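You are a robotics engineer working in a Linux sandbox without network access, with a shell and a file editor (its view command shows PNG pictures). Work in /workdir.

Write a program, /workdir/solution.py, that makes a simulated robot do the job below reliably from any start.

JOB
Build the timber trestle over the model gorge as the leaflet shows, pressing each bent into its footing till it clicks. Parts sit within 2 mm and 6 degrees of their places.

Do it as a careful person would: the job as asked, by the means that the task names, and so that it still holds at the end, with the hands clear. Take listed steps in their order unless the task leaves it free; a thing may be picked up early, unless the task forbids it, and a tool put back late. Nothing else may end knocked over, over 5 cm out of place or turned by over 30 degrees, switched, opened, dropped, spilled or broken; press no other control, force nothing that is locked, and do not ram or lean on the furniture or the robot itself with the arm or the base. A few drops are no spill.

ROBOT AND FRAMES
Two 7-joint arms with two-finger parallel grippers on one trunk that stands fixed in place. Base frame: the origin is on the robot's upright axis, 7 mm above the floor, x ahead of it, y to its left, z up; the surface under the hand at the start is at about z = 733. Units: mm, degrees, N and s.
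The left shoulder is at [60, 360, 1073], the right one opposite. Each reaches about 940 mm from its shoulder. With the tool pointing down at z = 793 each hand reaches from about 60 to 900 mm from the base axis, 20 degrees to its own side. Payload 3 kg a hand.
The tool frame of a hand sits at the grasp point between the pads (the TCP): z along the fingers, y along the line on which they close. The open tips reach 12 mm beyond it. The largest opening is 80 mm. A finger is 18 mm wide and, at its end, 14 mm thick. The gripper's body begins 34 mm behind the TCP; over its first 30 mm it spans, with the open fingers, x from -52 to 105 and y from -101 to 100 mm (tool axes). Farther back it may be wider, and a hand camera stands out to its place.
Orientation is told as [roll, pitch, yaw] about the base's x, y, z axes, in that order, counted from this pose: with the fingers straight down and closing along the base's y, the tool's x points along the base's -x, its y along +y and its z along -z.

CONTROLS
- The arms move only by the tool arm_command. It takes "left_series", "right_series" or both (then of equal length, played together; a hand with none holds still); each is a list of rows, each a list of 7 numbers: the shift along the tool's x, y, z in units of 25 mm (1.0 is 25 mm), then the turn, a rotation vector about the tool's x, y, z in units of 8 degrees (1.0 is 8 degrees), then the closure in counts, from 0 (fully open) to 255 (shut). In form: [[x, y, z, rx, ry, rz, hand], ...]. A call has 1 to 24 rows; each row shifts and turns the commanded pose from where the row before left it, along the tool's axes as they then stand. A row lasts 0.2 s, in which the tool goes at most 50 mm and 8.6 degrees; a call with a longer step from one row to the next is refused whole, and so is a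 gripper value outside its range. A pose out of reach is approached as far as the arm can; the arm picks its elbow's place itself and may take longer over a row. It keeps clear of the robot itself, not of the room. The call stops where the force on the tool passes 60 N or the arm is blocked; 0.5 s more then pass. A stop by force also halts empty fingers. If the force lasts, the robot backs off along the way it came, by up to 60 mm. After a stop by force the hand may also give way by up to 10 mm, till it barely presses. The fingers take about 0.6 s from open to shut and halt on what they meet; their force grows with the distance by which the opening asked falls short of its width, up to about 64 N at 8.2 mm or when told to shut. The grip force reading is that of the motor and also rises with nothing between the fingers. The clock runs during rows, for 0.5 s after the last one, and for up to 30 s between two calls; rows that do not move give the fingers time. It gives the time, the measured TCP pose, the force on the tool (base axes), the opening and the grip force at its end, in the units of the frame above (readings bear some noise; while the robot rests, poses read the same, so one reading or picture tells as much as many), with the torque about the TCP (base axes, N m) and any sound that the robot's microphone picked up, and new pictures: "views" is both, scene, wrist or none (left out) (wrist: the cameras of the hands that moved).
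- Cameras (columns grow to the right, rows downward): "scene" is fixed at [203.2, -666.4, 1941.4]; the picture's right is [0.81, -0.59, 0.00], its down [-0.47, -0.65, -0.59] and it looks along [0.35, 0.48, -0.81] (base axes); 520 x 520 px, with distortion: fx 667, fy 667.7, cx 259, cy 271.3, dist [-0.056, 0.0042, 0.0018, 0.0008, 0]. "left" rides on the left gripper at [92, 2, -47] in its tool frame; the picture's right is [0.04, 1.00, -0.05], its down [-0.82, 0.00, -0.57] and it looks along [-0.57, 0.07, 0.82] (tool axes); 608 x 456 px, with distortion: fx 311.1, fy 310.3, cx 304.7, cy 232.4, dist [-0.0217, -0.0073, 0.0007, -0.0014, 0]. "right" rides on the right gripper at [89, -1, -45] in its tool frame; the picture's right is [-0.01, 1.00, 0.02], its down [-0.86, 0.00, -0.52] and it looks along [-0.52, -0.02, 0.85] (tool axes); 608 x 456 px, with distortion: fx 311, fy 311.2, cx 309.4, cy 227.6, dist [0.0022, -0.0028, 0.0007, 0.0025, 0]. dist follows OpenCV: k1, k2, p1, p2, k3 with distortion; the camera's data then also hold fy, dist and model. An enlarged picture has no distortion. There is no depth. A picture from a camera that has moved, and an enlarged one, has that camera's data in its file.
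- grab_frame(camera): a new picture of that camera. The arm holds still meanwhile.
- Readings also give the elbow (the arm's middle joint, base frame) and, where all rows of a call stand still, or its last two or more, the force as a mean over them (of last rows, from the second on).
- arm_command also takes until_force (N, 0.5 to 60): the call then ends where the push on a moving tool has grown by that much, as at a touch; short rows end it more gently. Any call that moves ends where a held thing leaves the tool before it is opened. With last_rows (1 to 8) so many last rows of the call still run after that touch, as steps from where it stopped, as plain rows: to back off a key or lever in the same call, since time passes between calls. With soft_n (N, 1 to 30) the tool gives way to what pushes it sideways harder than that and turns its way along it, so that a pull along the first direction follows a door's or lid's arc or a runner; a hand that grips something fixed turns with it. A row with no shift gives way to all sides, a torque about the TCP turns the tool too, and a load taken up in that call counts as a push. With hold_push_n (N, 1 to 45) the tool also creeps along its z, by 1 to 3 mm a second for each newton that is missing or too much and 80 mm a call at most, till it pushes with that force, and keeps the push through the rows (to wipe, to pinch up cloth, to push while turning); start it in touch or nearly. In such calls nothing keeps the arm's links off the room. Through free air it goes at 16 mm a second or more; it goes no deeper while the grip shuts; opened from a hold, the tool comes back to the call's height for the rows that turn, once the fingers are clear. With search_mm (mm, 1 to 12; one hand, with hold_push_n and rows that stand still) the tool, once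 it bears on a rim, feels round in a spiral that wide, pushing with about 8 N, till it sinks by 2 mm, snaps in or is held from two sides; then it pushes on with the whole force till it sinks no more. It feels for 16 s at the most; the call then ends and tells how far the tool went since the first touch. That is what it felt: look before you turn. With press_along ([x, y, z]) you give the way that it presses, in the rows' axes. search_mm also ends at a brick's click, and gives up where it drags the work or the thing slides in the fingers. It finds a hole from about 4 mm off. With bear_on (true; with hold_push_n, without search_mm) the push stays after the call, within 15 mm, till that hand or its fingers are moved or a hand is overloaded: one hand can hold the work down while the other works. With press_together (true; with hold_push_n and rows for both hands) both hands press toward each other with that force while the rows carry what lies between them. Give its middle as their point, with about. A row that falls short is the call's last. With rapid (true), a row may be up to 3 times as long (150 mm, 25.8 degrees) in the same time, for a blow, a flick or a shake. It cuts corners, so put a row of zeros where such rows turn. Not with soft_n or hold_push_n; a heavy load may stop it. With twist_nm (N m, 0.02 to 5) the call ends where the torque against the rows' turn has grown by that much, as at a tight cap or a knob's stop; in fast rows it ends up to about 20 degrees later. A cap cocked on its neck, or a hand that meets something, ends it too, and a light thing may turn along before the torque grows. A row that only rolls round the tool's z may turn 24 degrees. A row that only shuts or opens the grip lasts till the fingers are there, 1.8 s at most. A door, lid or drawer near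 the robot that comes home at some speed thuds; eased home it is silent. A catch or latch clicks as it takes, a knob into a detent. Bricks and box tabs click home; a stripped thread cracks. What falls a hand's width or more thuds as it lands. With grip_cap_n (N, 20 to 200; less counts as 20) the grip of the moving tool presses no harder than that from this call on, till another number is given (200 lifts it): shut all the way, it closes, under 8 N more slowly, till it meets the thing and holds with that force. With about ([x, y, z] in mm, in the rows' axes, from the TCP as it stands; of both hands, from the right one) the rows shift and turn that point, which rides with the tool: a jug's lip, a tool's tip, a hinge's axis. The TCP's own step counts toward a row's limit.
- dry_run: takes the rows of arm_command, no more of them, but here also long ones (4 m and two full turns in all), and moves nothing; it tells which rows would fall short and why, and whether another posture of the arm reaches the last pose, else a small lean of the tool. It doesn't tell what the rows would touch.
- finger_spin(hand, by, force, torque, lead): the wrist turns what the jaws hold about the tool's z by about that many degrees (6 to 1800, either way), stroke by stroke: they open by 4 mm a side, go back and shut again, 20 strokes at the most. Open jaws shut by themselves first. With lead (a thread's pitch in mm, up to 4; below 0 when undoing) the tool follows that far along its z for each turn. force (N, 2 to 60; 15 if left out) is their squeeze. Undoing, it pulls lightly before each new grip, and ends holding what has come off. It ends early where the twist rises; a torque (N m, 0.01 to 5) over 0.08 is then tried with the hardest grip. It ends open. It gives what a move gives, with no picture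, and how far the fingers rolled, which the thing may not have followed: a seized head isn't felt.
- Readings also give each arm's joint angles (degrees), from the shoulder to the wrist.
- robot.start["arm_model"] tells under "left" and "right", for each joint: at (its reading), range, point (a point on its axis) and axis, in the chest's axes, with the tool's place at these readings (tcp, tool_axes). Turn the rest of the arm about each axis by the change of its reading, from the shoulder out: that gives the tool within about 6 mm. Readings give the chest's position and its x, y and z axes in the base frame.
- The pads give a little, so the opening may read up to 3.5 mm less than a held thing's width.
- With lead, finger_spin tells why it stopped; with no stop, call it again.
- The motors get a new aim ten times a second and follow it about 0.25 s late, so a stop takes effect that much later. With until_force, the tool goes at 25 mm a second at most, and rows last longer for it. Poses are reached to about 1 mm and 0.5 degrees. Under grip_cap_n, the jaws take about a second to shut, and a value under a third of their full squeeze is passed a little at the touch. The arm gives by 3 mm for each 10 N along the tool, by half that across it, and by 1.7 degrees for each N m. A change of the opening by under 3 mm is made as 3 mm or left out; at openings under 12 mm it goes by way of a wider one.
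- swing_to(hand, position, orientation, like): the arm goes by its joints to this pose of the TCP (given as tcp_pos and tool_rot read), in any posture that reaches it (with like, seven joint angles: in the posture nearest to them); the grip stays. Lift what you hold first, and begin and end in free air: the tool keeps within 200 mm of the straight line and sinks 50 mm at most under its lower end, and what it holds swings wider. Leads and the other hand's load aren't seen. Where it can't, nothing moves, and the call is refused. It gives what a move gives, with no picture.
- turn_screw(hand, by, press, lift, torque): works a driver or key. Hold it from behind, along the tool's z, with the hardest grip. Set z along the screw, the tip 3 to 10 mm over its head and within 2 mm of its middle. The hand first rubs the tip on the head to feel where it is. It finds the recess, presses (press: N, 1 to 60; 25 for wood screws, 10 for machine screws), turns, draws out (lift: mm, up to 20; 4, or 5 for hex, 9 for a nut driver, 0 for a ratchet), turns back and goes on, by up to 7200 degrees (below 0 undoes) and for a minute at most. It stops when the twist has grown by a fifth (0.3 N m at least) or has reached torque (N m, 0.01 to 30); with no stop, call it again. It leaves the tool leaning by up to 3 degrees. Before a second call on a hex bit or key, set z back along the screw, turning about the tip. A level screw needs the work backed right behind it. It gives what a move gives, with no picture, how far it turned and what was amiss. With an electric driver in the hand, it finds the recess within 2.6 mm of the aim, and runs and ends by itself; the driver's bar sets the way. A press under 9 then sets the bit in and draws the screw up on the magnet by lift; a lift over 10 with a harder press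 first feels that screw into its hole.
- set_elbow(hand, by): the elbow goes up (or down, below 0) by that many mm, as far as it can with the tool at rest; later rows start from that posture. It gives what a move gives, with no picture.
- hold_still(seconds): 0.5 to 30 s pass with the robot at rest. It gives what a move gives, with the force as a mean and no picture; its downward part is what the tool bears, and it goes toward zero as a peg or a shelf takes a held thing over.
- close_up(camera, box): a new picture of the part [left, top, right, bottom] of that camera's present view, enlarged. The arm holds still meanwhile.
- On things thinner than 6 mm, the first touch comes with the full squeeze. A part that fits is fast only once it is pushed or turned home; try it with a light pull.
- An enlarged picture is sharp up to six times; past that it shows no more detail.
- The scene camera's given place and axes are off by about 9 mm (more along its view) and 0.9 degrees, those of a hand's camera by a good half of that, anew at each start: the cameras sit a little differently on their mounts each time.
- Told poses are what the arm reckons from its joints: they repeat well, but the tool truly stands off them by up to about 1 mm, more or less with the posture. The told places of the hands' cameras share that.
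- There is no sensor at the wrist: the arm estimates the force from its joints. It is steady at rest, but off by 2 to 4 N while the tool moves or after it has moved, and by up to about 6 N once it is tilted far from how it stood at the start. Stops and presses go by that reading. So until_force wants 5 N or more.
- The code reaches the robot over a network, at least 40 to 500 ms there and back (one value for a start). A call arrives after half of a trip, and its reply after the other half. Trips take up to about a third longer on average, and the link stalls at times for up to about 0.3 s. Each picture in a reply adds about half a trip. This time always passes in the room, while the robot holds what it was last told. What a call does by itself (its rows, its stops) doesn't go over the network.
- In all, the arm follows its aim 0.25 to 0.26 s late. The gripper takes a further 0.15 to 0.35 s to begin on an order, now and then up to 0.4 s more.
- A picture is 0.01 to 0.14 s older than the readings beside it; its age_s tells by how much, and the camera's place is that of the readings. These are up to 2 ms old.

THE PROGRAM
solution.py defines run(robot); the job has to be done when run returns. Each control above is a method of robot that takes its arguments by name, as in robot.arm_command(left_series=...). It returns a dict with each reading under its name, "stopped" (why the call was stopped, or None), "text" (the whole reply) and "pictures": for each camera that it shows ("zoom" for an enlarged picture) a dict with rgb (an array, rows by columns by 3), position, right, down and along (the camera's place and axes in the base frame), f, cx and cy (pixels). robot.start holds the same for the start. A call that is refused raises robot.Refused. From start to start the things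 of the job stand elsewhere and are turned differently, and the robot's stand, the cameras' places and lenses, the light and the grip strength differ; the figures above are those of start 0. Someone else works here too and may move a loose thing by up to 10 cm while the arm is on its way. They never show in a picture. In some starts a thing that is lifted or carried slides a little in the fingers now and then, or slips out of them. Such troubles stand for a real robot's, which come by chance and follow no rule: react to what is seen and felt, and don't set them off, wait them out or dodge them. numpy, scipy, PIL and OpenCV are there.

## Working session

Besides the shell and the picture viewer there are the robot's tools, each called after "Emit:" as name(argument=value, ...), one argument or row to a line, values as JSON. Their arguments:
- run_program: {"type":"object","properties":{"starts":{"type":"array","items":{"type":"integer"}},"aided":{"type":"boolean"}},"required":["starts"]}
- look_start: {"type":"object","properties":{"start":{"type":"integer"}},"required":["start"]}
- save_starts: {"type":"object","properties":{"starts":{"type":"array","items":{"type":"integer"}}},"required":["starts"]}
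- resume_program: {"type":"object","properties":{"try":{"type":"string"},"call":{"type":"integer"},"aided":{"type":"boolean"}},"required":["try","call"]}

Start 0 reads:
time_s: 0.0
left_tcp_pos: [557.5, 184.2, 1064.4]
left_tool_rot: [0.0, 0.0, 0.0]
left_force: [0.0, 0.0, 0.0]
left_wrist_torque: [0.0, 0.0, 0.0]
left_width: 80.0
left_finger_force: 0.0
left_joint angles: [14.3, -3.0, 5.1, 123.1, 0.3, 59.9, 19.2]
left_elbow: [122.0, 336.9, 1393.0]
right_tcp_pos: [466.6, -216.1, 1075.9]
right_tool_rot: [0.0, 0.0, 0.1]
right_force: [0.0, 0.0, 0.0]
right_wrist_torque: [0.0, 0.0, 0.0]
right_width: 80.0
right_finger_force: 0.0
right_joint angles: [10.9, -20.5, 8.0, 139.5, 3.2, 60.9, 16.8]
right_elbow: [24.0, -355.0, 1398.0]
chest position: [0.1, 0.1, 1072.8]
chest axes: [[1.0, 0.0002, 0.0], [-0.0002, 1.0, 0.0], [0.0, 0.0, 1.0]]
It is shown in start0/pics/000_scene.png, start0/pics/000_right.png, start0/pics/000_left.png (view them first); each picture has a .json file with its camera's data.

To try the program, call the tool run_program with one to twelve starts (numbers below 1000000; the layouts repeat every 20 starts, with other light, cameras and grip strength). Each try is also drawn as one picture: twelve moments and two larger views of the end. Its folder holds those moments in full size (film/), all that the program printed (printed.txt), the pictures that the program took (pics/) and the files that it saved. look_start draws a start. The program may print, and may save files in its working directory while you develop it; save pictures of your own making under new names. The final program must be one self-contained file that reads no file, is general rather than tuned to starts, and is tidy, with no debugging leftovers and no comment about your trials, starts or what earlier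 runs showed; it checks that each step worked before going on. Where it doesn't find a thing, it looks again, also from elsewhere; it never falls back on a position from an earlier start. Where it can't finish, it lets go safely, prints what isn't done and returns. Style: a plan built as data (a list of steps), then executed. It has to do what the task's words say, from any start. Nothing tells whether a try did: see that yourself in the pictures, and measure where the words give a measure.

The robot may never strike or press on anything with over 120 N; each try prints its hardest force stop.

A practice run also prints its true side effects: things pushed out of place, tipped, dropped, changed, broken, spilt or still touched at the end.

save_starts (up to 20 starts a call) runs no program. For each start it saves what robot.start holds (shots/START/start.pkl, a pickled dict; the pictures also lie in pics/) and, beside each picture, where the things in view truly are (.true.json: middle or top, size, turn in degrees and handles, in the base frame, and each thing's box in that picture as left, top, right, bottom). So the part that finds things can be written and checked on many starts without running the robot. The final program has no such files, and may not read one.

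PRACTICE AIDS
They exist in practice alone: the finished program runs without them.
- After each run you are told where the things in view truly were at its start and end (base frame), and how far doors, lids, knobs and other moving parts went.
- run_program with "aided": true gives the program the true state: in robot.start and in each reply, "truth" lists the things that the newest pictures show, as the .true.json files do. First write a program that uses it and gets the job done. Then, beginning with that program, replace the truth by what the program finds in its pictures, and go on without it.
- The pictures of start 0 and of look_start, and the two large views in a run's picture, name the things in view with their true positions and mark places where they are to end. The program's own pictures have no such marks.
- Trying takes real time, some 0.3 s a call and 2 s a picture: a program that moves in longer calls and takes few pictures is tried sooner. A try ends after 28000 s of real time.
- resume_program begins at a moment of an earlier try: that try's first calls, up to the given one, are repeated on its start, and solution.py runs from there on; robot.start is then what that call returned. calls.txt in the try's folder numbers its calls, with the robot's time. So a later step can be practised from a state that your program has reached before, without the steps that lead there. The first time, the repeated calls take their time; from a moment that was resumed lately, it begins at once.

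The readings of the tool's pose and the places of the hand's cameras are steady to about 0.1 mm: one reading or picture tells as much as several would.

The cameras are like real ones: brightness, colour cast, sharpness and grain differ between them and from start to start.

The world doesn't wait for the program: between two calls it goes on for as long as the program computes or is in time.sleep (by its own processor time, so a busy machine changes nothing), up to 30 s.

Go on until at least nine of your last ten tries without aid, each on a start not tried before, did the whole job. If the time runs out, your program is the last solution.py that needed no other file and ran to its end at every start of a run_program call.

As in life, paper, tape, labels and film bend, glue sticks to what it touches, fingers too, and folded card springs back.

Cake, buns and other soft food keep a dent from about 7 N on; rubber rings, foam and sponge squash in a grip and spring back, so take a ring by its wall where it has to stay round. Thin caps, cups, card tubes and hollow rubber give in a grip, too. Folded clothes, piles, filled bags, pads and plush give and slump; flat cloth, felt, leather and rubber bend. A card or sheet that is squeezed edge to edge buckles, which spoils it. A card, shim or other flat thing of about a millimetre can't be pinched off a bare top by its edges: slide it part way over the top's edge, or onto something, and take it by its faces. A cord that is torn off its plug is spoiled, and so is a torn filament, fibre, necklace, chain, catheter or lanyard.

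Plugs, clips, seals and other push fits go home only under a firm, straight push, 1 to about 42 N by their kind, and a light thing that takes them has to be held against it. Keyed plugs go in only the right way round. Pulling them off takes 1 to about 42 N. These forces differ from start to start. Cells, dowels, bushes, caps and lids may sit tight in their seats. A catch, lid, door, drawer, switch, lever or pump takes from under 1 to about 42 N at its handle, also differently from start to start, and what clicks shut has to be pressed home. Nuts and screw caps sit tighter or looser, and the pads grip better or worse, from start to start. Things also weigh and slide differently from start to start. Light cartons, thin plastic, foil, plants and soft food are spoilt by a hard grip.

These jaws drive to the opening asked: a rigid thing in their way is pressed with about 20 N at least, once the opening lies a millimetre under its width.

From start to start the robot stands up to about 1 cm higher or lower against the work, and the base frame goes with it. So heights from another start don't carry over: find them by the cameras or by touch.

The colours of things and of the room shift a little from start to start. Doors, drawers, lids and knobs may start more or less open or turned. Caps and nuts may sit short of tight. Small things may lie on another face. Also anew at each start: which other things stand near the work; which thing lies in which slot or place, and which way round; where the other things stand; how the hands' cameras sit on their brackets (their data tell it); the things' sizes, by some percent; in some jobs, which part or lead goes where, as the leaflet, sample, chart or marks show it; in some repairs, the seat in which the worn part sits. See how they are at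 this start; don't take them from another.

```bash
cd /workdir && ls -laR . | head -50 && cat start0/pics/*.json; nproc; free -g; python3 -c "import cv2, scipy, numpy; print(cv2.__version__, scipy.__version__, numpy.__version__)"
```

```text
.:
total 16
drwxr-xr-x  4 agent agent 4096 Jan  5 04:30 .
drwxr-xr-x 22 root  root  4096 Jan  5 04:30 ..
drwxr-xr-x  2 agent agent 4096 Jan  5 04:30 pics
drwxr-xr-x  3 agent agent 4096 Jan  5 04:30 start0

./pics:
total 8
drwxr-xr-x 2 agent agent 4096 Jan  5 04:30 .
drwxr-xr-x 4 agent agent 4096 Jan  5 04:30 ..

./start0:
total 12
drwxr-xr-x 3 agent agent 4096 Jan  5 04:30 .
drwxr-xr-x 4 agent agent 4096 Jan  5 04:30 ..
drwxr-xr-x 2 agent agent 4096 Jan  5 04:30 pics

./start0/pics:
total 1140
drwxr-xr-x 2 agent agent   4096 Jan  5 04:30 .
drwxr-xr-x 3 agent agent   4096 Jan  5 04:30 ..
-rw-r--r-- 1 agent agent    275 Jan  1  1970 000_left.json
-rw-r--r-- 1 agent agent 344981 Jan  1  1970 000_left.png
-rw-r--r-- 1 agent agent    275 Jan  1  1970 000_right.json
-rw-r--r-- 1 agent agent 408655 Jan  1  1970 000_right.png
-rw-r--r-- 1 agent agent    272 Jan  1  1970 000_scene.json
-rw-r--r-- 1 agent agent 385548 Jan  1  1970 000_scene.png
{"position": [465.2, 186.7, 1111.5], "right": [-0.0395, 0.9978, 0.0529], "down": [0.8232, 0.0025, 0.5678], "along": [0.5664, 0.066, -0.8215], "f": 311.1, "cx": 304.7, "cy": 232.4, "fy": 310.3, "dist": [-0.0217, -0.0073, 0.0007, -0.0014, 0], "model": "radial", "age_s": 0.031}{"position": [378.0, -217.5, 1120.4], "right": [0.0077, 0.9998, -0.0204], "down": [0.8549, 0.004, 0.5187], "along": [0.5187, -0.0214, -0.8547], "f": 311.0, "cx": 309.4, "cy": 227.6, "fy": 311.2, "dist": [0.0022, -0.0028, 0.0007, 0.0025, 0], "model": "radial", "age_s": 0.031}{"position": [203.2, -666.4, 1941.4], "right": [0.8097, -0.5868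, 0.0], "down": [-0.4729, -0.6526, -0.592], "along": [0.3474, 0.4794, -0.8059], "f": 667.0, "cx": 259.0, "cy": 271.3, "fy": 667.7, "dist": [-0.056, 0.0042, 0.0018, 0.0008, 0], "model": "radial", "age_s": 0.05}2
               total        used        free      shared  buff/cache   available
Mem:               3           0           3           0           0           3
Swap:              0           0           0
4.12.0 1.16.1 2.3.5
```

View /workdir/start0/pics/000_scene.png

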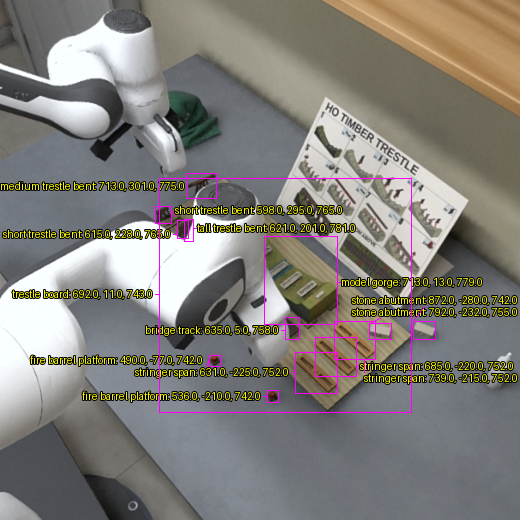

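View /workdir/start0/pics/000_right.png

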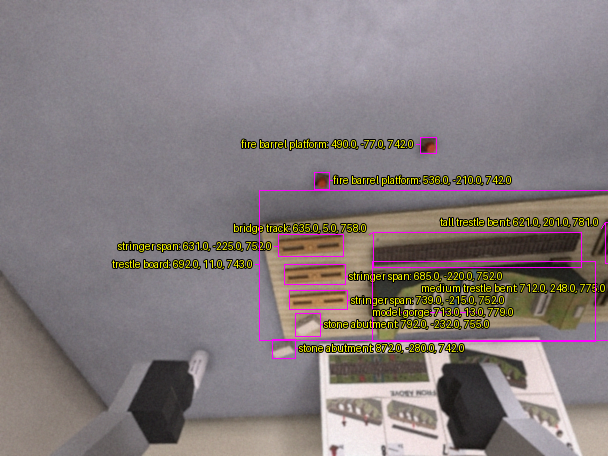

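View /workdir/start0/pics/000_left.png

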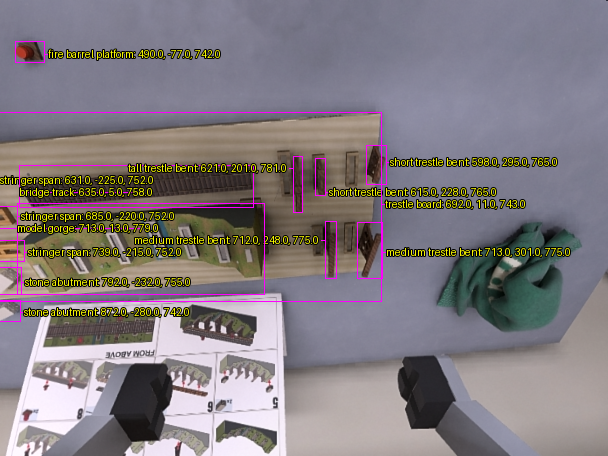

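Emit:
save_starts(
  starts=[0,1,2,3,4,5,6,7,8,9,10,11,12,13,14,15,16,17,18,19],
)

```text
shots/0: start.pkl, pics/000_scene.true.json, pics/000_right.true.json, pics/000_left.true.json
shots/1: start.pkl, pics/000_scene.true.json, pics/000_right.true.json, pics/000_left.true.json
shots/2: start.pkl, pics/000_scene.true.json, pics/000_right.true.json, pics/000_left.true.json
shots/3: start.pkl, pics/000_scene.true.json, pics/000_right.true.json, pics/000_left.true.json
shots/4: start.pkl, pics/000_scene.true.json, pics/000_right.true.json, pics/000_left.true.json
shots/5: start.pkl, pics/000_scene.true.json, pics/000_right.true.json, pics/000_left.true.json
shots/6: start.pkl, pics/000_scene.true.json, pics/000_right.true.json, pics/000_left.true.json
shots/7: start.pkl, pics/000_scene.true.json, pics/000_right.true.json, pics/000_left.true.json
shots/8: start.pkl, pics/000_scene.true.json, pics/000_right.true.json, pics/000_left.true.json
shots/9: start.pkl, pics/000_scene.true.json, pics/000_right.true.json, pics/000_left.true.json
shots/10: start.pkl, pics/000_scene.true.json, pics/000_right.true.json, pics/000_left.true.json
shots/11: start.pkl, pics/000_scene.true.json, pics/000_right.true.json, pics/000_left.true.json
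shots/12: start.pkl, pics/000_scene.true.json, pics/000_right.true.json, pics/000_left.true.json
shots/13: start.pkl, pics/000_scene.true.json, pics/000_right.true.json, pics/000_left.true.json
shots/14: start.pkl, pics/000_scene.true.json, pics/000_right.true.json, pics/000_left.true.json
shots/15: start.pkl, pics/000_scene.true.json, pics/000_right.true.json, pics/000_left.true.json
shots/16: start.pkl, pics/000_scene.true.json, pics/000_right.true.json, pics/000_left.true.json
shots/17: start.pkl, pics/000_scene.true.json, pics/000_right.true.json, pics/000_left.true.json
shots/18: start.pkl, pics/000_scene.true.json, pics/000_right.true.json, pics/000_left.true.json
shots/19: start.pkl, pics/000_scene.true.json, pics/000_right.true.json, pics/000_left.true.json
```

```bash
cd /workdir && ls -R shots | head -30; cat shots/0/pics/*scene*.true.json
```

```text
shots:
0
1
10
11
12
13
14
15
16
17
18
19
2
3
4
5
6
7
8
9

shots/0:
pics
start.pkl

shots/0/pics:
000_left.json
000_left.png
000_left.true.json
{"time_s": 0.0, "things": [{"name": "stone abutment", "centre": [792.0, -232.0, 755.0], "size": [19.0, 39.0, 17.0], "yaw": -142.0, "tilt": 0, "foot_top_z": [746.0, 763.0], "box": [369, 323, 391, 339]}, {"name": "fire barrel platform", "centre": [490.0, -77.0, 742.0], "size": [17.0, 17.0, 18.0], "yaw": -86.0, "tilt": 0, "foot_top_z": [733.0, 751.0], "box": [209, 355, 220, 366]}, {"name": "stone abutment", "centre": [872.0, -280.0, 742.0], "size": [19.0, 39.0, 17.0], "yaw": -152.0, "tilt": 0, "foot_top_z": [733.0, 750.0], "box": [413, 321, 435, 339]}, {"name": "fire barrel platform", "centre": [536.0, -210.0, 742.0], "size": [17.0, 17.0, 18.0], "yaw": -104.0, "tilt": 0, "foot_top_z": [733.0, 751.0], "box": [267, 390, 278, 402]}, {"name": "stringer span", "centre": [631.0, -225.0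, 752.0], "size": [92.0, 24.0, 11.0], "yaw": -84.0, "tilt": 0, "foot_top_z": [746.0, 757.0], "box": [295, 352, 337, 393]}, {"name": "stringer span", "centre": [685.0, -220.0, 752.0], "size": [92.0, 24.0, 11.0], "yaw": -84.0, "tilt": 0, "foot_top_z": [746.0, 757.0], "box": [315, 337, 356, 376]}, {"name": "stringer span", "centre": [739.0, -215.0, 752.0], "size": [92.0, 24.0, 11.0], "yaw": -84.0, "tilt": 0, "foot_top_z": [746.0, 757.0], "box": [334, 321, 375, 359]}, {"name": "bridge track", "centre": [635.0, 5.0, 758.0], "size": [279.0, 31.0, 8.0], "yaw": -84.0, "tilt": 0, "foot_top_z": [754.0, 762.0], "box": [285, 317, 299, 339]}, {"name": "short trestle bent", "centre": [598.0, 295.0, 765.0], "size": [7.0, 37.0, 38.0], "yaw": 85.0, "tilt": 0, "foot_top_z": [746.0, 784.0], "box": [155, 206, 171, 223]}, {"name": "medium trestle bent", "centre": [712.0, 248.0, 775.0], "size": [7.0, 71.0, 57.0], "yaw": 93.0, "tilt": 0, "foot_top_z": [746.0, 803.0]}, {"name": "tall trestle bent", "centre": [621.0, 201.0, 781.0], "size": [7.0, 52.0, 70.0], "yaw": 93.0, "tilt": 0, "foot_top_z": [746.0, 816.0], "box": [184, 219, 193, 241]}, {"name": "medium trestle bent", "centre": [713.0, 301.0, 775.0], "size": [7.0, 71.0, 57.0], "yaw": 83.0, "tilt": 0, "foot_top_z": [746.0, 803.0], "box": [187, 173, 216, 198]}, {"name": "short trestle bent", "centre": [615.0, 228.0, 765.0], "size": [7.0, 37.0, 38.0], "yaw": 96.0, "tilt": 0, "foot_top_z": [746.0, 784.0], "box": [177, 220, 188, 238]}, {"name": "model gorge", "centre": [713.0, 13.0, 779.0], "size": [280.0, 78.0, 65.0], "yaw": -84.0, "tilt": 0, "foot_top_z": [746.0, 812.0], "box": [264, 236, 337, 324]}, {"name": "trestle board", "centre": [692.0, 11.0, 743.0], "size": [598.0, 243.0, 21.0], "yaw": -84.0, "tilt": 0, "foot_top_z": [733.0, 754.0], "box":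 [159, 178, 411, 412]}]}
```

```bash
cd /workdir && python3 -c "
import pickle,json
s=pickle.load(open('shots/0/start.pkl','rb'))
for k,v in s.items():
    if k=='pictures':
        for c,p in v.items(): print(c,{a:(b if a!='rgb' else b.shape) for a,b in p.items()})
    else: print(k,repr(v)[:3000])
"
python3 -c "
import json,glob
for i in range(20):
    d={}
    for f in glob.glob(f'/workdir/shots/{i}/pics/*.true.json'):
        for t in json.load(open(f))['things']:
            d[(t['name'],tuple(t.get('centre',t.get('top',[]))))]=t
    print('--',i)
    if i>4: 
        for k in sorted(d):
            t=d[k]
            if t['name'] in ('model gorge',) or t['tilt']: print('  ',{a:b for a,b in t.items() if a!='box'})
        continue
    for k in sorted(d):
        t=d[k]; print('  ',t['name'],t['centre'],t['size'],t['yaw'],t['tilt'],t['foot_top_z'])
"
```

```text
stopped None
text 'time_s: 0.0\nleft_tcp_pos: [557.5, 184.2, 1064.4]\nleft_tool_rot: [0.0, 0.0, 0.0]\nleft_force: [0.0, 0.0, 0.0]\nleft_wrist_torque: [0.0, 0.0, 0.0]\nleft_width: 80.0\nleft_finger_force: 0.0\nleft_joint angles: [14.3, -3.0, 5.1, 123.1, 0.3, 59.9, 19.2]\nleft_elbow: [122.0, 336.9, 1393.0]\nright_tcp_pos: [466.6, -216.1, 1075.9]\nright_tool_rot: [0.0, 0.0, 0.1]\nright_force: [0.0, 0.0, 0.0]\nright_wrist_torque: [0.0, 0.0, 0.0]\nright_width: 80.0\nright_finger_force: 0.0\nright_joint angles: [10.9, -20.5, 8.0, 139.5, 3.2, 60.9, 16.8]\nright_elbow: [24.0, -355.0, 1398.0]\nchest position: [0.1, 0.1, 1072.8]\nchest axes: [[1.0, 0.0002, 0.0], [-0.0002, 1.0, 0.0], [0.0, 0.0, 1.0]]'
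time_s 0.0
left_tcp_pos [557.5, 184.2, 1064.4]
left_tool_rot [0.0, 0.0, 0.0]
left_force [0.0, 0.0, 0.0]
left_wrist_torque [0.0, 0.0, 0.0]
left_width 80.0
left_finger_force 0.0
left_joint angles [14.3, -3.0, 5.1, 123.1, 0.3, 59.9, 19.2]
left_elbow [122.0, 336.9, 1393.0]
right_tcp_pos [466.6, -216.1, 1075.9]
right_tool_rot [0.0, 0.0, 0.1]
right_force [0.0, 0.0, 0.0]
right_wrist_torque [0.0, 0.0, 0.0]
right_width 80.0
right_finger_force 0.0
right_joint angles [10.9, -20.5, 8.0, 139.5, 3.2, 60.9, 16.8]
right_elbow [24.0, -355.0, 1398.0]
chest position [0.1, 0.1, 1072.8]
chest axes [[1.0, 0.0002, 0.0], [-0.0002, 1.0, 0.0], [0.0, 0.0, 1.0]]
scene {'position': array([ 203.2, -666.4, 1941.4]), 'right': array([ 0.8097, -0.5868,  0.    ]), 'down': array([-0.4729, -0.6526, -0.592 ]), 'along': array([ 0.3474,  0.4794, -0.8059]), 'f': 667.0, 'cx': 259.0, 'cy': 271.3, 'fy': 667.7, 'dist': array([-0.056 ,  0.0042,  0.0018,  0.0008,  0.    ]), 'model': 'radial', 'age_s': 0.05, 'rgb': (520, 520, 3)}
right {'position': array([ 378. , -217.5, 1120.4]), 'right': array([ 0.0077,  0.9998, -0.0204]), 'down': array([0.8549, 0.004 , 0.5187]), 'along': array([ 0.5187, -0.0214, -0.8547]), 'f': 311.0, 'cx': 309.4, 'cy': 227.6, 'fy': 311.2, 'dist': array([ 0.0022, -0.0028,  0.0007,  0.0025,  0.    ]), 'model': 'radial', 'age_s': 0.031, 'rgb': (456, 608, 3)}
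left {'position': array([ 465.2,  186.7, 1111.5]), 'right': array([-0.0395,  0.9978,  0.0529]), 'down': array([0.8232, 0.0025, 0.5678]), 'along': array([ 0.5664,  0.066 , -0.8215]), 'f': 311.1, 'cx': 304.7, 'cy': 232.4, 'fy': 310.3, 'dist': array([-0.0217, -0.0073,  0.0007, -0.0014,  0.    ]), 'model': 'radial', 'age_s': 0.031, 'rgb': (456, 608, 3)}
arm_model {'left': {'at': [14.34, -2.96, 5.05, 123.08, 0.3, 59.88, 19.23], 'range': [[-164.0, 164.0], [-99.0, 99.0], [-164.0, 164.0], [6.0, 174.0], [-164.0, 164.0], [-33.0, 179.0], [-209.0, 119.0]], 'point': [[60.0, 360.0, 0.0], [60.0, 360.0, 0.0], [44.2, 364.0, 315.6], [121.9, 336.7, 319.8], [474.5, 213.3, 198.4], [474.5, 213.3, 198.4], [557.5, 184.3, 91.4]], 'axis': [[0.0, 0.0, -1.0], [0.2476, 0.9689, 0.0], [0.05, -0.0128, -0.9987], [0.3318, 0.9433, 0.0045], [-0.8166, 0.2848, 0.502], [0.3294, 0.9442, 0.0], [0.0002, -0.0001, 1.0]], 'slides': [False, False, False, False, False, False, False], 'tcp': [557.5, 184.3, -8.6], 'tool_axes': [[-1.0, -0.0001, 0.0002], [-0.0001, 1.0, 0.0001], [-0.0002, 0.0001, -1.0]]}, 'right': {'at': [10.94, -20.52, 8.0, 139.47, 3.18, 60.88, 16.8], 'range': [[-164.0, 164.0], [-99.0, 99.0], [-164.0, 164.0], [6.0, 174.0], [-164.0, 164.0], [-33.0, 179.0], [-209.0, 119.0]], 'point': [[60.0, -360.0, 0.0], [60.0, -360.0, 0.0], [-48.7, -381.0, 296.0], [24.2, -355.2, 324.6], [382.3, -241.7, 209.8], [382.3, -241.7, 209.8], [466.5, -216.2, 102.8]], 'axis': [[0.0, 0.0, 1.0], [-0.1899, 0.9818, 0.0], [-0.3441, -0.0665, 0.9366], [-0.316, 0.9475, -0.0488], [0.8361, 0.2538, -0.4863], [-0.2906, 0.9568, -0.0003], [0.0005, -0.0002, -1.0]], 'slides': [False, False, False, False, False, False, False], 'tcp': [466.6, -216.2, 2.8], 'tool_axes': [[-1.0, -0.0016, -0.0005], [-0.0016, 1.0, -0.0002], [0.0005, -0.0002, -1.0]]}}
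-- 0
   bridge track [635.0, 5.0, 758.0] [279.0, 31.0, 8.0] -84.0 0 [754.0, 762.0]
   fire barrel platform [490.0, -77.0, 742.0] [17.0, 17.0, 18.0] -86.0 0 [733.0, 751.0]
   fire barrel platform [536.0, -210.0, 742.0] [17.0, 17.0, 18.0] -104.0 0 [733.0, 751.0]
   medium trestle bent [712.0, 248.0, 775.0] [7.0, 71.0, 57.0] 93.0 0 [746.0, 803.0]
   medium trestle bent [713.0, 301.0, 775.0] [7.0, 71.0, 57.0] 83.0 0 [746.0, 803.0]
   model gorge [713.0, 13.0, 779.0] [280.0, 78.0, 65.0] -84.0 0 [746.0, 812.0]
   short trestle bent [598.0, 295.0, 765.0] [7.0, 37.0, 38.0] 85.0 0 [746.0, 784.0]
   short trestle bent [615.0, 228.0, 765.0] [7.0, 37.0, 38.0] 96.0 0 [746.0, 784.0]
   stone abutment [792.0, -232.0, 755.0] [19.0, 39.0, 17.0] -142.0 0 [746.0, 763.0]
   stone abutment [872.0, -280.0, 742.0] [19.0, 39.0, 17.0] -152.0 0 [733.0, 750.0]
   stringer span [631.0, -225.0, 752.0] [92.0, 24.0, 11.0] -84.0 0 [746.0, 757.0]
   stringer span [685.0, -220.0, 752.0] [92.0, 24.0, 11.0] -84.0 0 [746.0, 757.0]
   stringer span [739.0, -215.0, 752.0] [92.0, 24.0, 11.0] -84.0 0 [746.0, 757.0]
   tall trestle bent [621.0, 201.0, 781.0] [7.0, 52.0, 70.0] 93.0 0 [746.0, 816.0]
   trestle board [692.0, 11.0, 743.0] [598.0, 243.0, 21.0] -84.0 0 [733.0, 754.0]
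-- 1
   bridge track [627.0, -39.0, 762.0] [297.0, 33.0, 8.0] -90.0 0 [757.0, 766.0]
   contact cleaner can [908.0, 413.0, 801.0] [32.0, 32.0, 130.0] -150.0 0 [736.0, 866.0]
   fire barrel platform [543.0, -233.0, 745.0] [18.0, 18.0, 19.0] 103.0 0 [736.0, 754.0]
   fire barrel platform [566.0, 64.0, 759.0] [18.0, 18.0, 19.0] 85.0 0 [749.0, 768.0]
   medium trestle bent [742.0, 232.0, 780.0] [8.0, 75.0, 60.0] 90.0 0 [749.0, 810.0]
   medium trestle bent [761.0, 179.0, 780.0] [8.0, 75.0, 60.0] 93.0 0 [749.0, 810.0]
   model gorge [711.0, -38.0, 784.0] [298.0, 83.0, 69.0] -90.0 0 [749.0, 819.0]
   short trestle bent [608.0, 225.0, 770.0] [8.0, 40.0, 41.0] 87.0 0 [749.0, 790.0]
   short trestle bent [628.0, 199.0, 770.0] [8.0, 40.0, 41.0] -90.0 0 [749.0, 790.0]
   stone abutment [773.0, -325.0, 758.0] [20.0, 42.0, 18.0] -164.0 0 [749.0, 767.0]
   stone abutment [809.0, -165.0, 758.0] [20.0, 42.0, 18.0] -51.0 0 [749.0, 767.0]
   stringer span [601.0, -282.0, 755.0] [98.0, 26.0, 12.0] -90.0 0 [749.0, 761.0]
   stringer span [658.0, -282.0, 755.0] [98.0, 26.0, 12.0] -90.0 0 [749.0, 761.0]
   stringer span [716.0, -281.0, 755.0] [98.0, 26.0, 12.0] -90.0 0 [749.0, 761.0]
   tall trestle bent [612.0, 176.0, 787.0] [8.0, 56.0, 74.0] 85.0 0 [749.0, 824.0]
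   trestle board [689.0, -38.0, 747.0] [635.0, 258.0, 22.0] -90.0 0 [736.0, 757.0]
-- 2
   bridge track [581.0, -6.0, 769.0] [295.0, 33.0, 8.0] -93.0 0 [764.0, 773.0]
   fire barrel platform [497.0, 2.0, 752.0] [18.0, 18.0, 19.0] -9.0 0 [743.0, 761.0]
   fire barrel platform [538.0, 122.0, 766.0] [18.0, 18.0, 19.0] -153.0 0 [756.0, 775.0]
   medium trestle bent [690.0, 256.0, 786.0] [8.0, 75.0, 60.0] 78.0 0 [756.0, 817.0]
   medium trestle bent [706.0, 221.0, 786.0] [8.0, 75.0, 60.0] 88.0 0 [756.0, 817.0]
   model gorge [663.0, -10.0, 791.0] [296.0, 83.0, 69.0] -92.0 0 [756.0, 826.0]
   short trestle bent [595.0, 275.0, 777.0] [8.0, 39.0, 40.0] -92.0 0 [756.0, 797.0]
   short trestle bent [599.0, 246.0, 777.0] [8.0, 39.0, 40.0] 87.0 0 [756.0, 797.0]
   stone abutment [708.0, -310.0, 765.0] [20.0, 41.0, 18.0] -70.0 0 [756.0, 774.0]
   stone abutment [808.0, -241.0, 751.0] [20.0, 41.0, 18.0] -136.0 0 [743.0, 760.0]
   stringer span [542.0, -246.0, 762.0] [97.0, 26.0, 12.0] -92.0 0 [756.0, 768.0]
   stringer span [600.0, -249.0, 762.0] [97.0, 26.0, 12.0] -92.0 0 [756.0, 768.0]
   stringer span [657.0, -251.0, 762.0] [97.0, 26.0, 12.0] -92.0 0 [756.0, 768.0]
   tall trestle bent [599.0, 166.0, 793.0] [8.0, 55.0, 74.0] 104.0 0 [756.0, 830.0]
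   trestle board [642.0, -9.0, 753.0] [632.0, 257.0, 22.0] -92.0 0 [743.0, 764.0]
-- 3
   bridge track [586.0, -55.0, 765.0] [288.0, 32.0, 8.0] -93.0 0 [761.0, 769.0]
   fire barrel platform [482.0, -263.0, 749.0] [17.0, 17.0, 18.0] -34.0 0 [740.0, 758.0]
   fire barrel platform [559.0, 205.0, 762.0] [17.0, 17.0, 18.0] 55.0 0 [753.0, 771.0]
   medium trestle bent [698.0, 232.0, 782.0] [8.0, 73.0, 59.0] 74.0 0 [753.0, 812.0]
   medium trestle bent [715.0, 187.0, 782.0] [8.0, 73.0, 59.0] 99.0 0 [753.0, 812.0]
   model gorge [667.0, -60.0, 787.0] [289.0, 81.0, 68.0] -93.0 0 [753.0, 821.0]
   short trestle bent [602.0, 176.0, 773.0] [8.0, 39.0, 39.0] 87.0 0 [753.0, 793.0]
   short trestle bent [619.0, 206.0, 773.0] [8.0, 39.0, 39.0] 82.0 0 [753.0, 793.0]
   stone abutment [735.0, -157.0, 762.0] [19.0, 41.0, 17.0] 177.0 0 [753.0, 770.0]
   stone abutment [786.0, -229.0, 749.0] [19.0, 41.0, 17.0] -68.0 90 [740.0, 759.0]
   stringer span [545.0, -289.0, 759.0] [95.0, 25.0, 11.0] -93.0 0 [753.0, 764.0]
   stringer span [601.0, -293.0, 759.0] [95.0, 25.0, 11.0] -93.0 0 [753.0, 764.0]
   stringer span [657.0, -296.0, 759.0] [95.0, 25.0, 11.0] -93.0 0 [753.0, 764.0]
   tall trestle bent [593.0, 153.0, 789.0] [8.0, 54.0, 72.0] 95.0 0 [753.0, 825.0]
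   trestle board [646.0, -59.0, 750.0] [617.0, 251.0, 21.0] -93.0 0 [740.0, 761.0]
   trestle leaflet [899.0, -86.0, 865.0] [398.0, 182.0, 251.0] -91.0 0 [740.0, 991.0]
-- 4
   bridge track [581.0, -69.0, 766.0] [288.0, 32.0, 8.0] -94.0 0 [762.0, 770.0]
   contact cleaner can [711.0, 387.0, 806.0] [32.0, 32.0, 130.0] -139.0 0 [740.0, 871.0]
   fire barrel platform [527.0, 14.0, 763.0] [17.0, 17.0, 18.0] 137.0 0 [754.0, 772.0]
   fire barrel platform [578.0, 265.0, 748.0] [17.0, 17.0, 18.0] 173.0 104 [737.0, 758.0]
   medium trestle bent [709.0, 182.0, 783.0] [8.0, 73.0, 59.0] 90.0 0 [754.0, 813.0]
   medium trestle bent [710.0, 148.0, 783.0] [8.0, 73.0, 59.0] 86.0 0 [754.0, 813.0]
   model gorge [662.0, -75.0, 788.0] [289.0, 81.0, 67.0] -94.0 0 [754.0, 821.0]
   rail cleaner bottle [867.0, 365.0, 816.0] [42.0, 42.0, 151.0] -38.0 0 [740.0, 892.0]
   short trestle bent [600.0, 161.0, 774.0] [8.0, 38.0, 39.0] 86.0 0 [754.0, 793.0]
   short trestle bent [604.0, 219.0, 774.0] [8.0, 38.0, 39.0] 90.0 0 [754.0, 793.0]
   stone abutment [734.0, -268.0, 763.0] [19.0, 40.0, 17.0] 28.0 0 [754.0, 771.0]
   stone abutment [771.0, -242.0, 750.0] [19.0, 40.0, 17.0] -8.0 90 [740.0, 760.0]
   stringer span [537.0, -303.0, 760.0] [95.0, 25.0, 11.0] -94.0 0 [754.0, 765.0]
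   stringer span [593.0, -307.0, 760.0] [95.0, 25.0, 11.0] -94.0 0 [754.0, 765.0]
   stringer span [648.0, -311.0, 760.0] [95.0, 25.0, 11.0] -94.0 0 [754.0, 765.0]
   tall trestle bent [585.0, 97.0, 790.0] [8.0, 54.0, 72.0] 94.0 0 [754.0, 826.0]
-- 5
   {'name': 'model gorge', 'centre': [722.0, 23.0, 782.0], 'size': [294.0, 82.0, 69.0], 'yaw': -96.0, 'tilt': 0, 'foot_top_z': [748.0, 816.0]}
-- 6
   {'name': 'model gorge', 'centre': [738.0, 15.0, 782.0], 'size': [277.0, 78.0, 65.0], 'yaw': -86.0, 'tilt': 0, 'foot_top_z': [750.0, 815.0]}
-- 7
   {'name': 'model gorge', 'centre': [736.0, 35.0, 788.0], 'size': [279.0, 78.0, 65.0], 'yaw': -84.0, 'tilt': 0, 'foot_top_z': [755.0, 820.0]}
-- 8
   {'name': 'model gorge', 'centre': [736.0, 31.0, 780.0], 'size': [278.0, 78.0, 65.0], 'yaw': -89.0, 'tilt': 0, 'foot_top_z': [747.0, 812.0]}
   {'name': 'stone abutment', 'centre': [839.0, -289.0, 744.0], 'size': [19.0, 39.0, 16.0], 'yaw': -136.0, 'tilt': 90, 'foot_top_z': [734.0, 753.0]}
-- 9
   {'name': 'model gorge', 'centre': [690.0, -64.0, 784.0], 'size': [290.0, 81.0, 68.0], 'yaw': -91.0, 'tilt': 0, 'foot_top_z': [751.0, 818.0]}
-- 10
   {'name': 'model gorge', 'centre': [751.0, -106.0, 784.0], 'size': [296.0, 83.0, 69.0], 'yaw': -92.0, 'tilt': 0, 'foot_top_z': [750.0, 819.0]}
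-- 11
   {'name': 'model gorge', 'centre': [715.0, 16.0, 792.0], 'size': [294.0, 82.0, 69.0], 'yaw': -84.0, 'tilt': 0, 'foot_top_z': [757.0, 826.0]}
-- 12
-- 13
   {'name': 'model gorge', 'centre': [712.0, -83.0, 789.0], 'size': [289.0, 81.0, 67.0], 'yaw': -88.0, 'tilt': 0, 'foot_top_z': [756.0, 823.0]}
-- 14
   {'name': 'fire barrel platform', 'centre': [570.0, 27.0, 746.0], 'size': [17.0, 17.0, 18.0], 'yaw': -112.0, 'tilt': 104, 'foot_top_z': [736.0, 757.0]}
   {'name': 'model gorge', 'centre': [738.0, 7.0, 785.0], 'size': [280.0, 78.0, 65.0], 'yaw': -89.0, 'tilt': 0, 'foot_top_z': [752.0, 818.0]}
   {'name': 'stone abutment', 'centre': [853.0, -74.0, 756.0], 'size': [19.0, 39.0, 17.0], 'yaw': 80.0, 'tilt': 25, 'foot_top_z': [739.0, 772.0]}
-- 15
   {'name': 'model gorge', 'centre': [711.0, -96.0, 785.0], 'size': [290.0, 81.0, 68.0], 'yaw': -88.0, 'tilt': 0, 'foot_top_z': [752.0, 819.0]}
-- 16
   {'name': 'model gorge', 'centre': [748.0, -129.0, 793.0], 'size': [298.0, 83.0, 69.0], 'yaw': -95.0, 'tilt': 0, 'foot_top_z': [758.0, 828.0]}
-- 17
   {'name': 'model gorge', 'centre': [682.0, -62.0, 793.0], 'size': [290.0, 81.0, 68.0], 'yaw': -92.0, 'tilt': 0, 'foot_top_z': [759.0, 827.0]}
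-- 18
   {'name': 'model gorge', 'centre': [738.0, -77.0, 780.0], 'size': [277.0, 78.0, 65.0], 'yaw': -88.0, 'tilt': 0, 'foot_top_z': [748.0, 813.0]}
-- 19
   {'name': 'model gorge', 'centre': [686.0, -20.0, 784.0], 'size': [279.0, 78.0, 65.0], 'yaw': -92.0, 'tilt': 0, 'foot_top_z': [752.0, 817.0]}
```

```bash
cd /workdir && python3 -c "
from PIL import Image
W=Image.new('RGB',(520*4,520*3))
for i in range(12):
    W.paste(Image.open(f'shots/{i}/pics/000_scene.png'),(520*(i%4),520*(i//4)))
W.save('/tmp/m.png')
"
```

```text
(no output)
```

View /tmp/m.png

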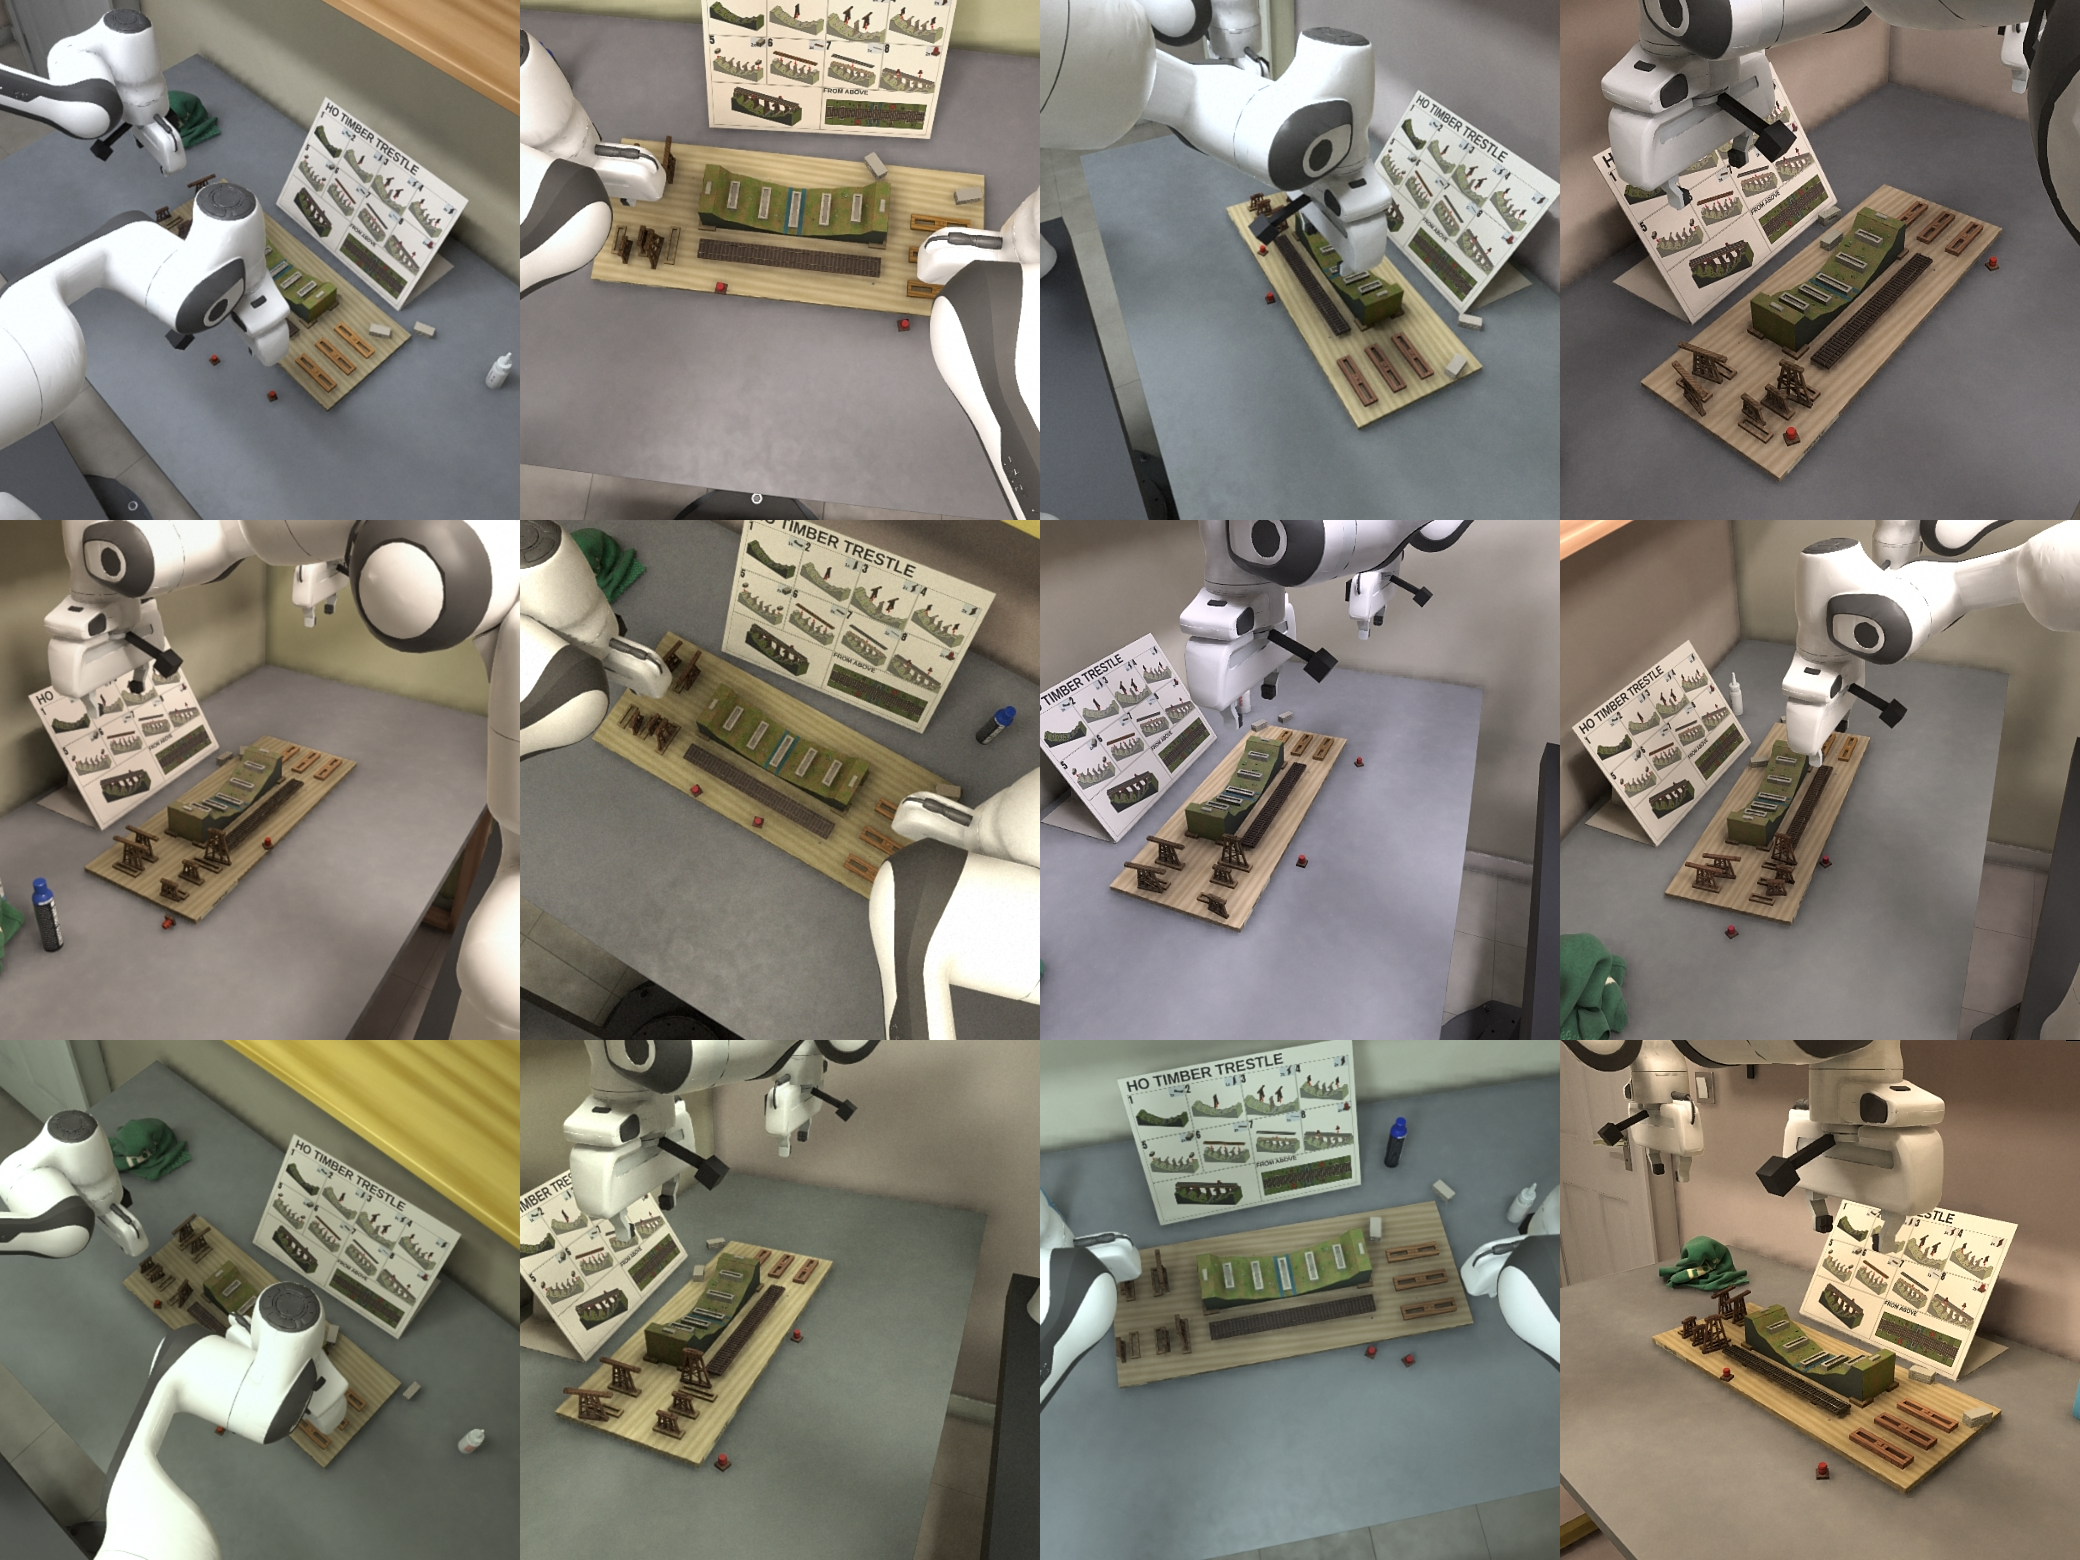

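```bash
cd /workdir && cat > solution.py <<'EOF'
import numpy as np
from PIL import Image
def run(robot):
    def z(name,cam,box):
        r=robot.close_up(camera=cam,box=box)
        p=r['pictures']['zoom']
        print(name,{k:(v if k!='rgb' else v.shape) for k,v in p.items()})
        Image.fromarray(p['rgb']).save(name+'.png')
        return r
    r=z('leaf','scene',[70,0,330,190])
    print(r.keys()); print(r['text'])
    z('l1','scene',[80,20,205,145])
    z('l2','scene',[195,0,320,125])
    z('l3','scene',[115,115,215,185])
    z('l4','scene',[210,100,320,165])
    z('gorge','scene',[145,185,345,310])
    z('bents','scene',[60,195,170,330])
    z('str','scene',[320,130,430,330])
EOF
```

```text
(no output)
```

Emit:
run_program(
  starts=[10],
  aided=true,
)

```text
start 10: the program ran to its end; ended at 4 s after 8 calls; force stops 0; side effects: none; picture: runs/002_start10/film.png
truly, at the start (base frame, mm): stone abutment middle [867.0, -448.0, 745.0], turned -61.0 degrees; fire barrel platform middle [552.0, -285.0, 745.0], turned -160.0 degrees; stone abutment middle [808.0, -292.0, 758.0], turned 74.0 degrees; fire barrel platform middle [581.0, -225.0, 745.0], turned -37.0 degrees; stringer span middle [634.0, -344.0, 755.0], turned -92.0 degrees; stringer span middle [691.0, -346.0, 755.0], turned -92.0 degrees; stringer span middle [748.0, -348.0, 755.0], turned -92.0 degrees; bridge track middle [668.0, -103.0, 762.0], turned -92.0 degrees; short trestle bent middle [670.0, 198.0, 770.0], turned 86.0 degrees; medium trestle bent middle [790.0, 108.0, 780.0], turned 91.0 degrees; tall trestle bent middle [676.0, 89.0, 787.0], turned 88.0 degrees; medium trestle bent middle [792.0, 174.0, 780.0], turned 88.0 degrees; short trestle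 bent middle [673.0, 120.0, 770.0], turned 87.0 degrees; rail cleaner bottle middle [959.0, 306.0, 812.0], turned 154.0 degrees; model gorge middle [751.0, -106.0, 784.0], turned -92.0 degrees; trestle board middle [729.0, -105.0, 747.0], turned -92.0 degrees
truly, at the end (base frame, mm): stone abutment middle [867.0, -448.0, 745.0], turned -61.0 degrees; fire barrel platform middle [552.0, -285.0, 745.0], turned -160.0 degrees; stone abutment middle [808.0, -292.0, 758.0], turned 74.0 degrees; fire barrel platform middle [581.0, -225.0, 745.0], turned -37.0 degrees; stringer span middle [634.0, -344.0, 755.0], turned -92.0 degrees; stringer span middle [691.0, -346.0, 755.0], turned -92.0 degrees; stringer span middle [748.0, -348.0, 755.0], turned -92.0 degrees; bridge track middle [668.0, -103.0, 762.0], turned -92.0 degrees; short trestle bent middle [670.0, 198.0, 770.0], turned 86.0 degrees; medium trestle bent middle [790.0, 108.0, 780.0], turned 91.0 degrees; tall trestle bent middle [676.0, 89.0, 787.0], turned 88.0 degrees; medium trestle bent middle [792.0, 174.0, 780.0], turned 88.0 degrees; short trestle bent middle [673.0, 120.0, 770.0], turned 87.0 degrees; rail cleaner bottle middle [959.0, 306.0, 812.0], turned 154.0 degrees; model gorge middle [751.0, -106.0, 784.0], turned -92.0 degrees; trestle board middle [729.0, -105.0, 747.0], turned -92.0 degrees
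leaf {'position': array([ 307. ,  -44.7, 1775.4]), 'right': array([-0.2175, -0.9761,  0.    ]), 'down': array([-0.9002,  0.2006, -0.3864]), 'along': array([ 0.3772, -0.084 , -0.9223]), 'f': 1190.8, 'cx': 383.2, 'cy': 551.0, 'age_s': 0.032, 'rgb': (520, 520, 3)}
dict_keys(['stopped', 'text', '1.97 times; it has an f, cx and cy of its own', 'truth', 'pictures'])
1.97 times; it has an f, cx and cy of its own
l1 {'position': array([ 307. ,  -44.7, 1775.4]), 'right': array([-0.2175, -0.9761,  0.    ]), 'down': array([-0.9002,  0.2006, -0.3864]), 'along': array([ 0.3772, -0.084 , -0.9223]), 'f': 2448.0, 'cx': 747.2, 'cy': 937.1, 'age_s': 0.036, 'rgb': (520, 520, 3)}
l2 {'position': array([ 307. ,  -44.7, 1775.4]), 'right': array([-0.2175, -0.9761,  0.    ]), 'down': array([-0.9002,  0.2006, -0.3864]), 'along': array([ 0.3772, -0.084 , -0.9223]), 'f': 2457.9, 'cx': 275.9, 'cy': 1020.6, 'age_s': 0.026, 'rgb': (520, 520, 3)}
l3 {'position': array([ 307. ,  -44.7, 1775.4]), 'right': array([-0.2175, -0.9761,  0.    ]), 'down': array([-0.9002,  0.2006, -0.3864]), 'along': array([ 0.3772, -0.084 , -0.9223]), 'f': 3108.6, 'cx': 758.8, 'cy': 764.8, 'age_s': 0.03, 'rgb': (520, 520, 3)}
l4 {'position': array([ 307. ,  -44.7, 1775.4]), 'right': array([-0.2175, -0.9761,  0.    ]), 'down': array([-0.9002,  0.2006, -0.3864]), 'along': array([ 0.3772, -0.084 , -0.9223]), 'f': 2841.6, 'cx': 242.6, 'cy': 803.7, 'age_s': 0.054, 'rgb': (520, 520, 3)}
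gorge {'position': array([ 307. ,  -44.7, 1775.4]), 'right': array([-0.2175, -0.9761,  0.    ]), 'down': array([-0.9002,  0.2006, -0.3864]), 'along': array([ 0.3772, -0.084 , -0.9223]), 'f': 1564.3, 'cx': 302.4, 'cy': 259.3, 'age_s': 0.034, 'rgb': (520, 520, 3)}
bents {'position': array([ 307. ,  -44.7, 1775.4]), 'right': array([-0.2175, -0.9761,  0.    ]), 'down': array([-0.9002,  0.2006, -0.3864]), 'along': array([ 0.3772, -0.084 , -0.9223]), 'f': 2301.0, 'cx': 820.8, 'cy': 201.4, 'age_s': 0.024, 'rgb': (520, 520, 3)}
str {'position': array([ 307. ,  -44.7, 1775.4]), 'right': array([-0.2175, -0.9761,  0.    ]), 'down': array([-0.9002,  0.2006, -0.3864]), 'along': array([ 0.3772, -0.084 , -0.9223]), 'f': 1555.6, 'cx': -34.4, 'cy': 305.0, 'age_s': 0.035, 'rgb': (520, 520, 3)}
```

```bash
cd /workdir && ls -R runs/002_start10; cat > mont.py <<'EOF'
import sys
from PIL import Image
# usage: mont.py cols scale files...
c=int(sys.argv[1]); s=float(sys.argv[2]); fs=sys.argv[3:]
ims=[Image.open(f).convert('RGB') for f in fs]
ims=[i.resize((int(i.width*s),int(i.height*s)),Image.LANCZOS) for i in ims]
w=max(i.width for i in ims);h=max(i.height for i in ims)
W=Image.new('RGB',(w*min(c,len(ims)),h*((len(ims)+c-1)//c)))
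for k,i in enumerate(ims): W.paste(i,(w*(k%c),h*(k//c)))
W.save('/tmp/m.png')
EOF
cd runs/002_start10; python3 ../../mont.py 2 1.5 l1.png l2.png l3.png l4.png
```

```text
runs/002_start10:
bents.png
calls.txt
film
film.png
gorge.png
l1.png
l2.png
l3.png
l4.png
leaf.png
pics
printed.txt
solution.py
str.png

runs/002_start10/film:
00_0s.png
01_0s.png
02_0s.png
03_0s.png
04_0s.png
05_0s.png
06_4s.png
07_4s.png
08_4s.png
09_4s.png
10_4s.png
11_4s.png

runs/002_start10/pics:
000_left.json
000_left.png
000_right.json
000_right.png
000_scene.json
000_scene.png
001_zoom.json
001_zoom.png
002_zoom.json
002_zoom.png
003_zoom.json
003_zoom.png
004_zoom.json
004_zoom.png
005_zoom.json
005_zoom.png
006_zoom.json
006_zoom.png
007_zoom.json
007_zoom.png
008_zoom.json
008_zoom.png
```

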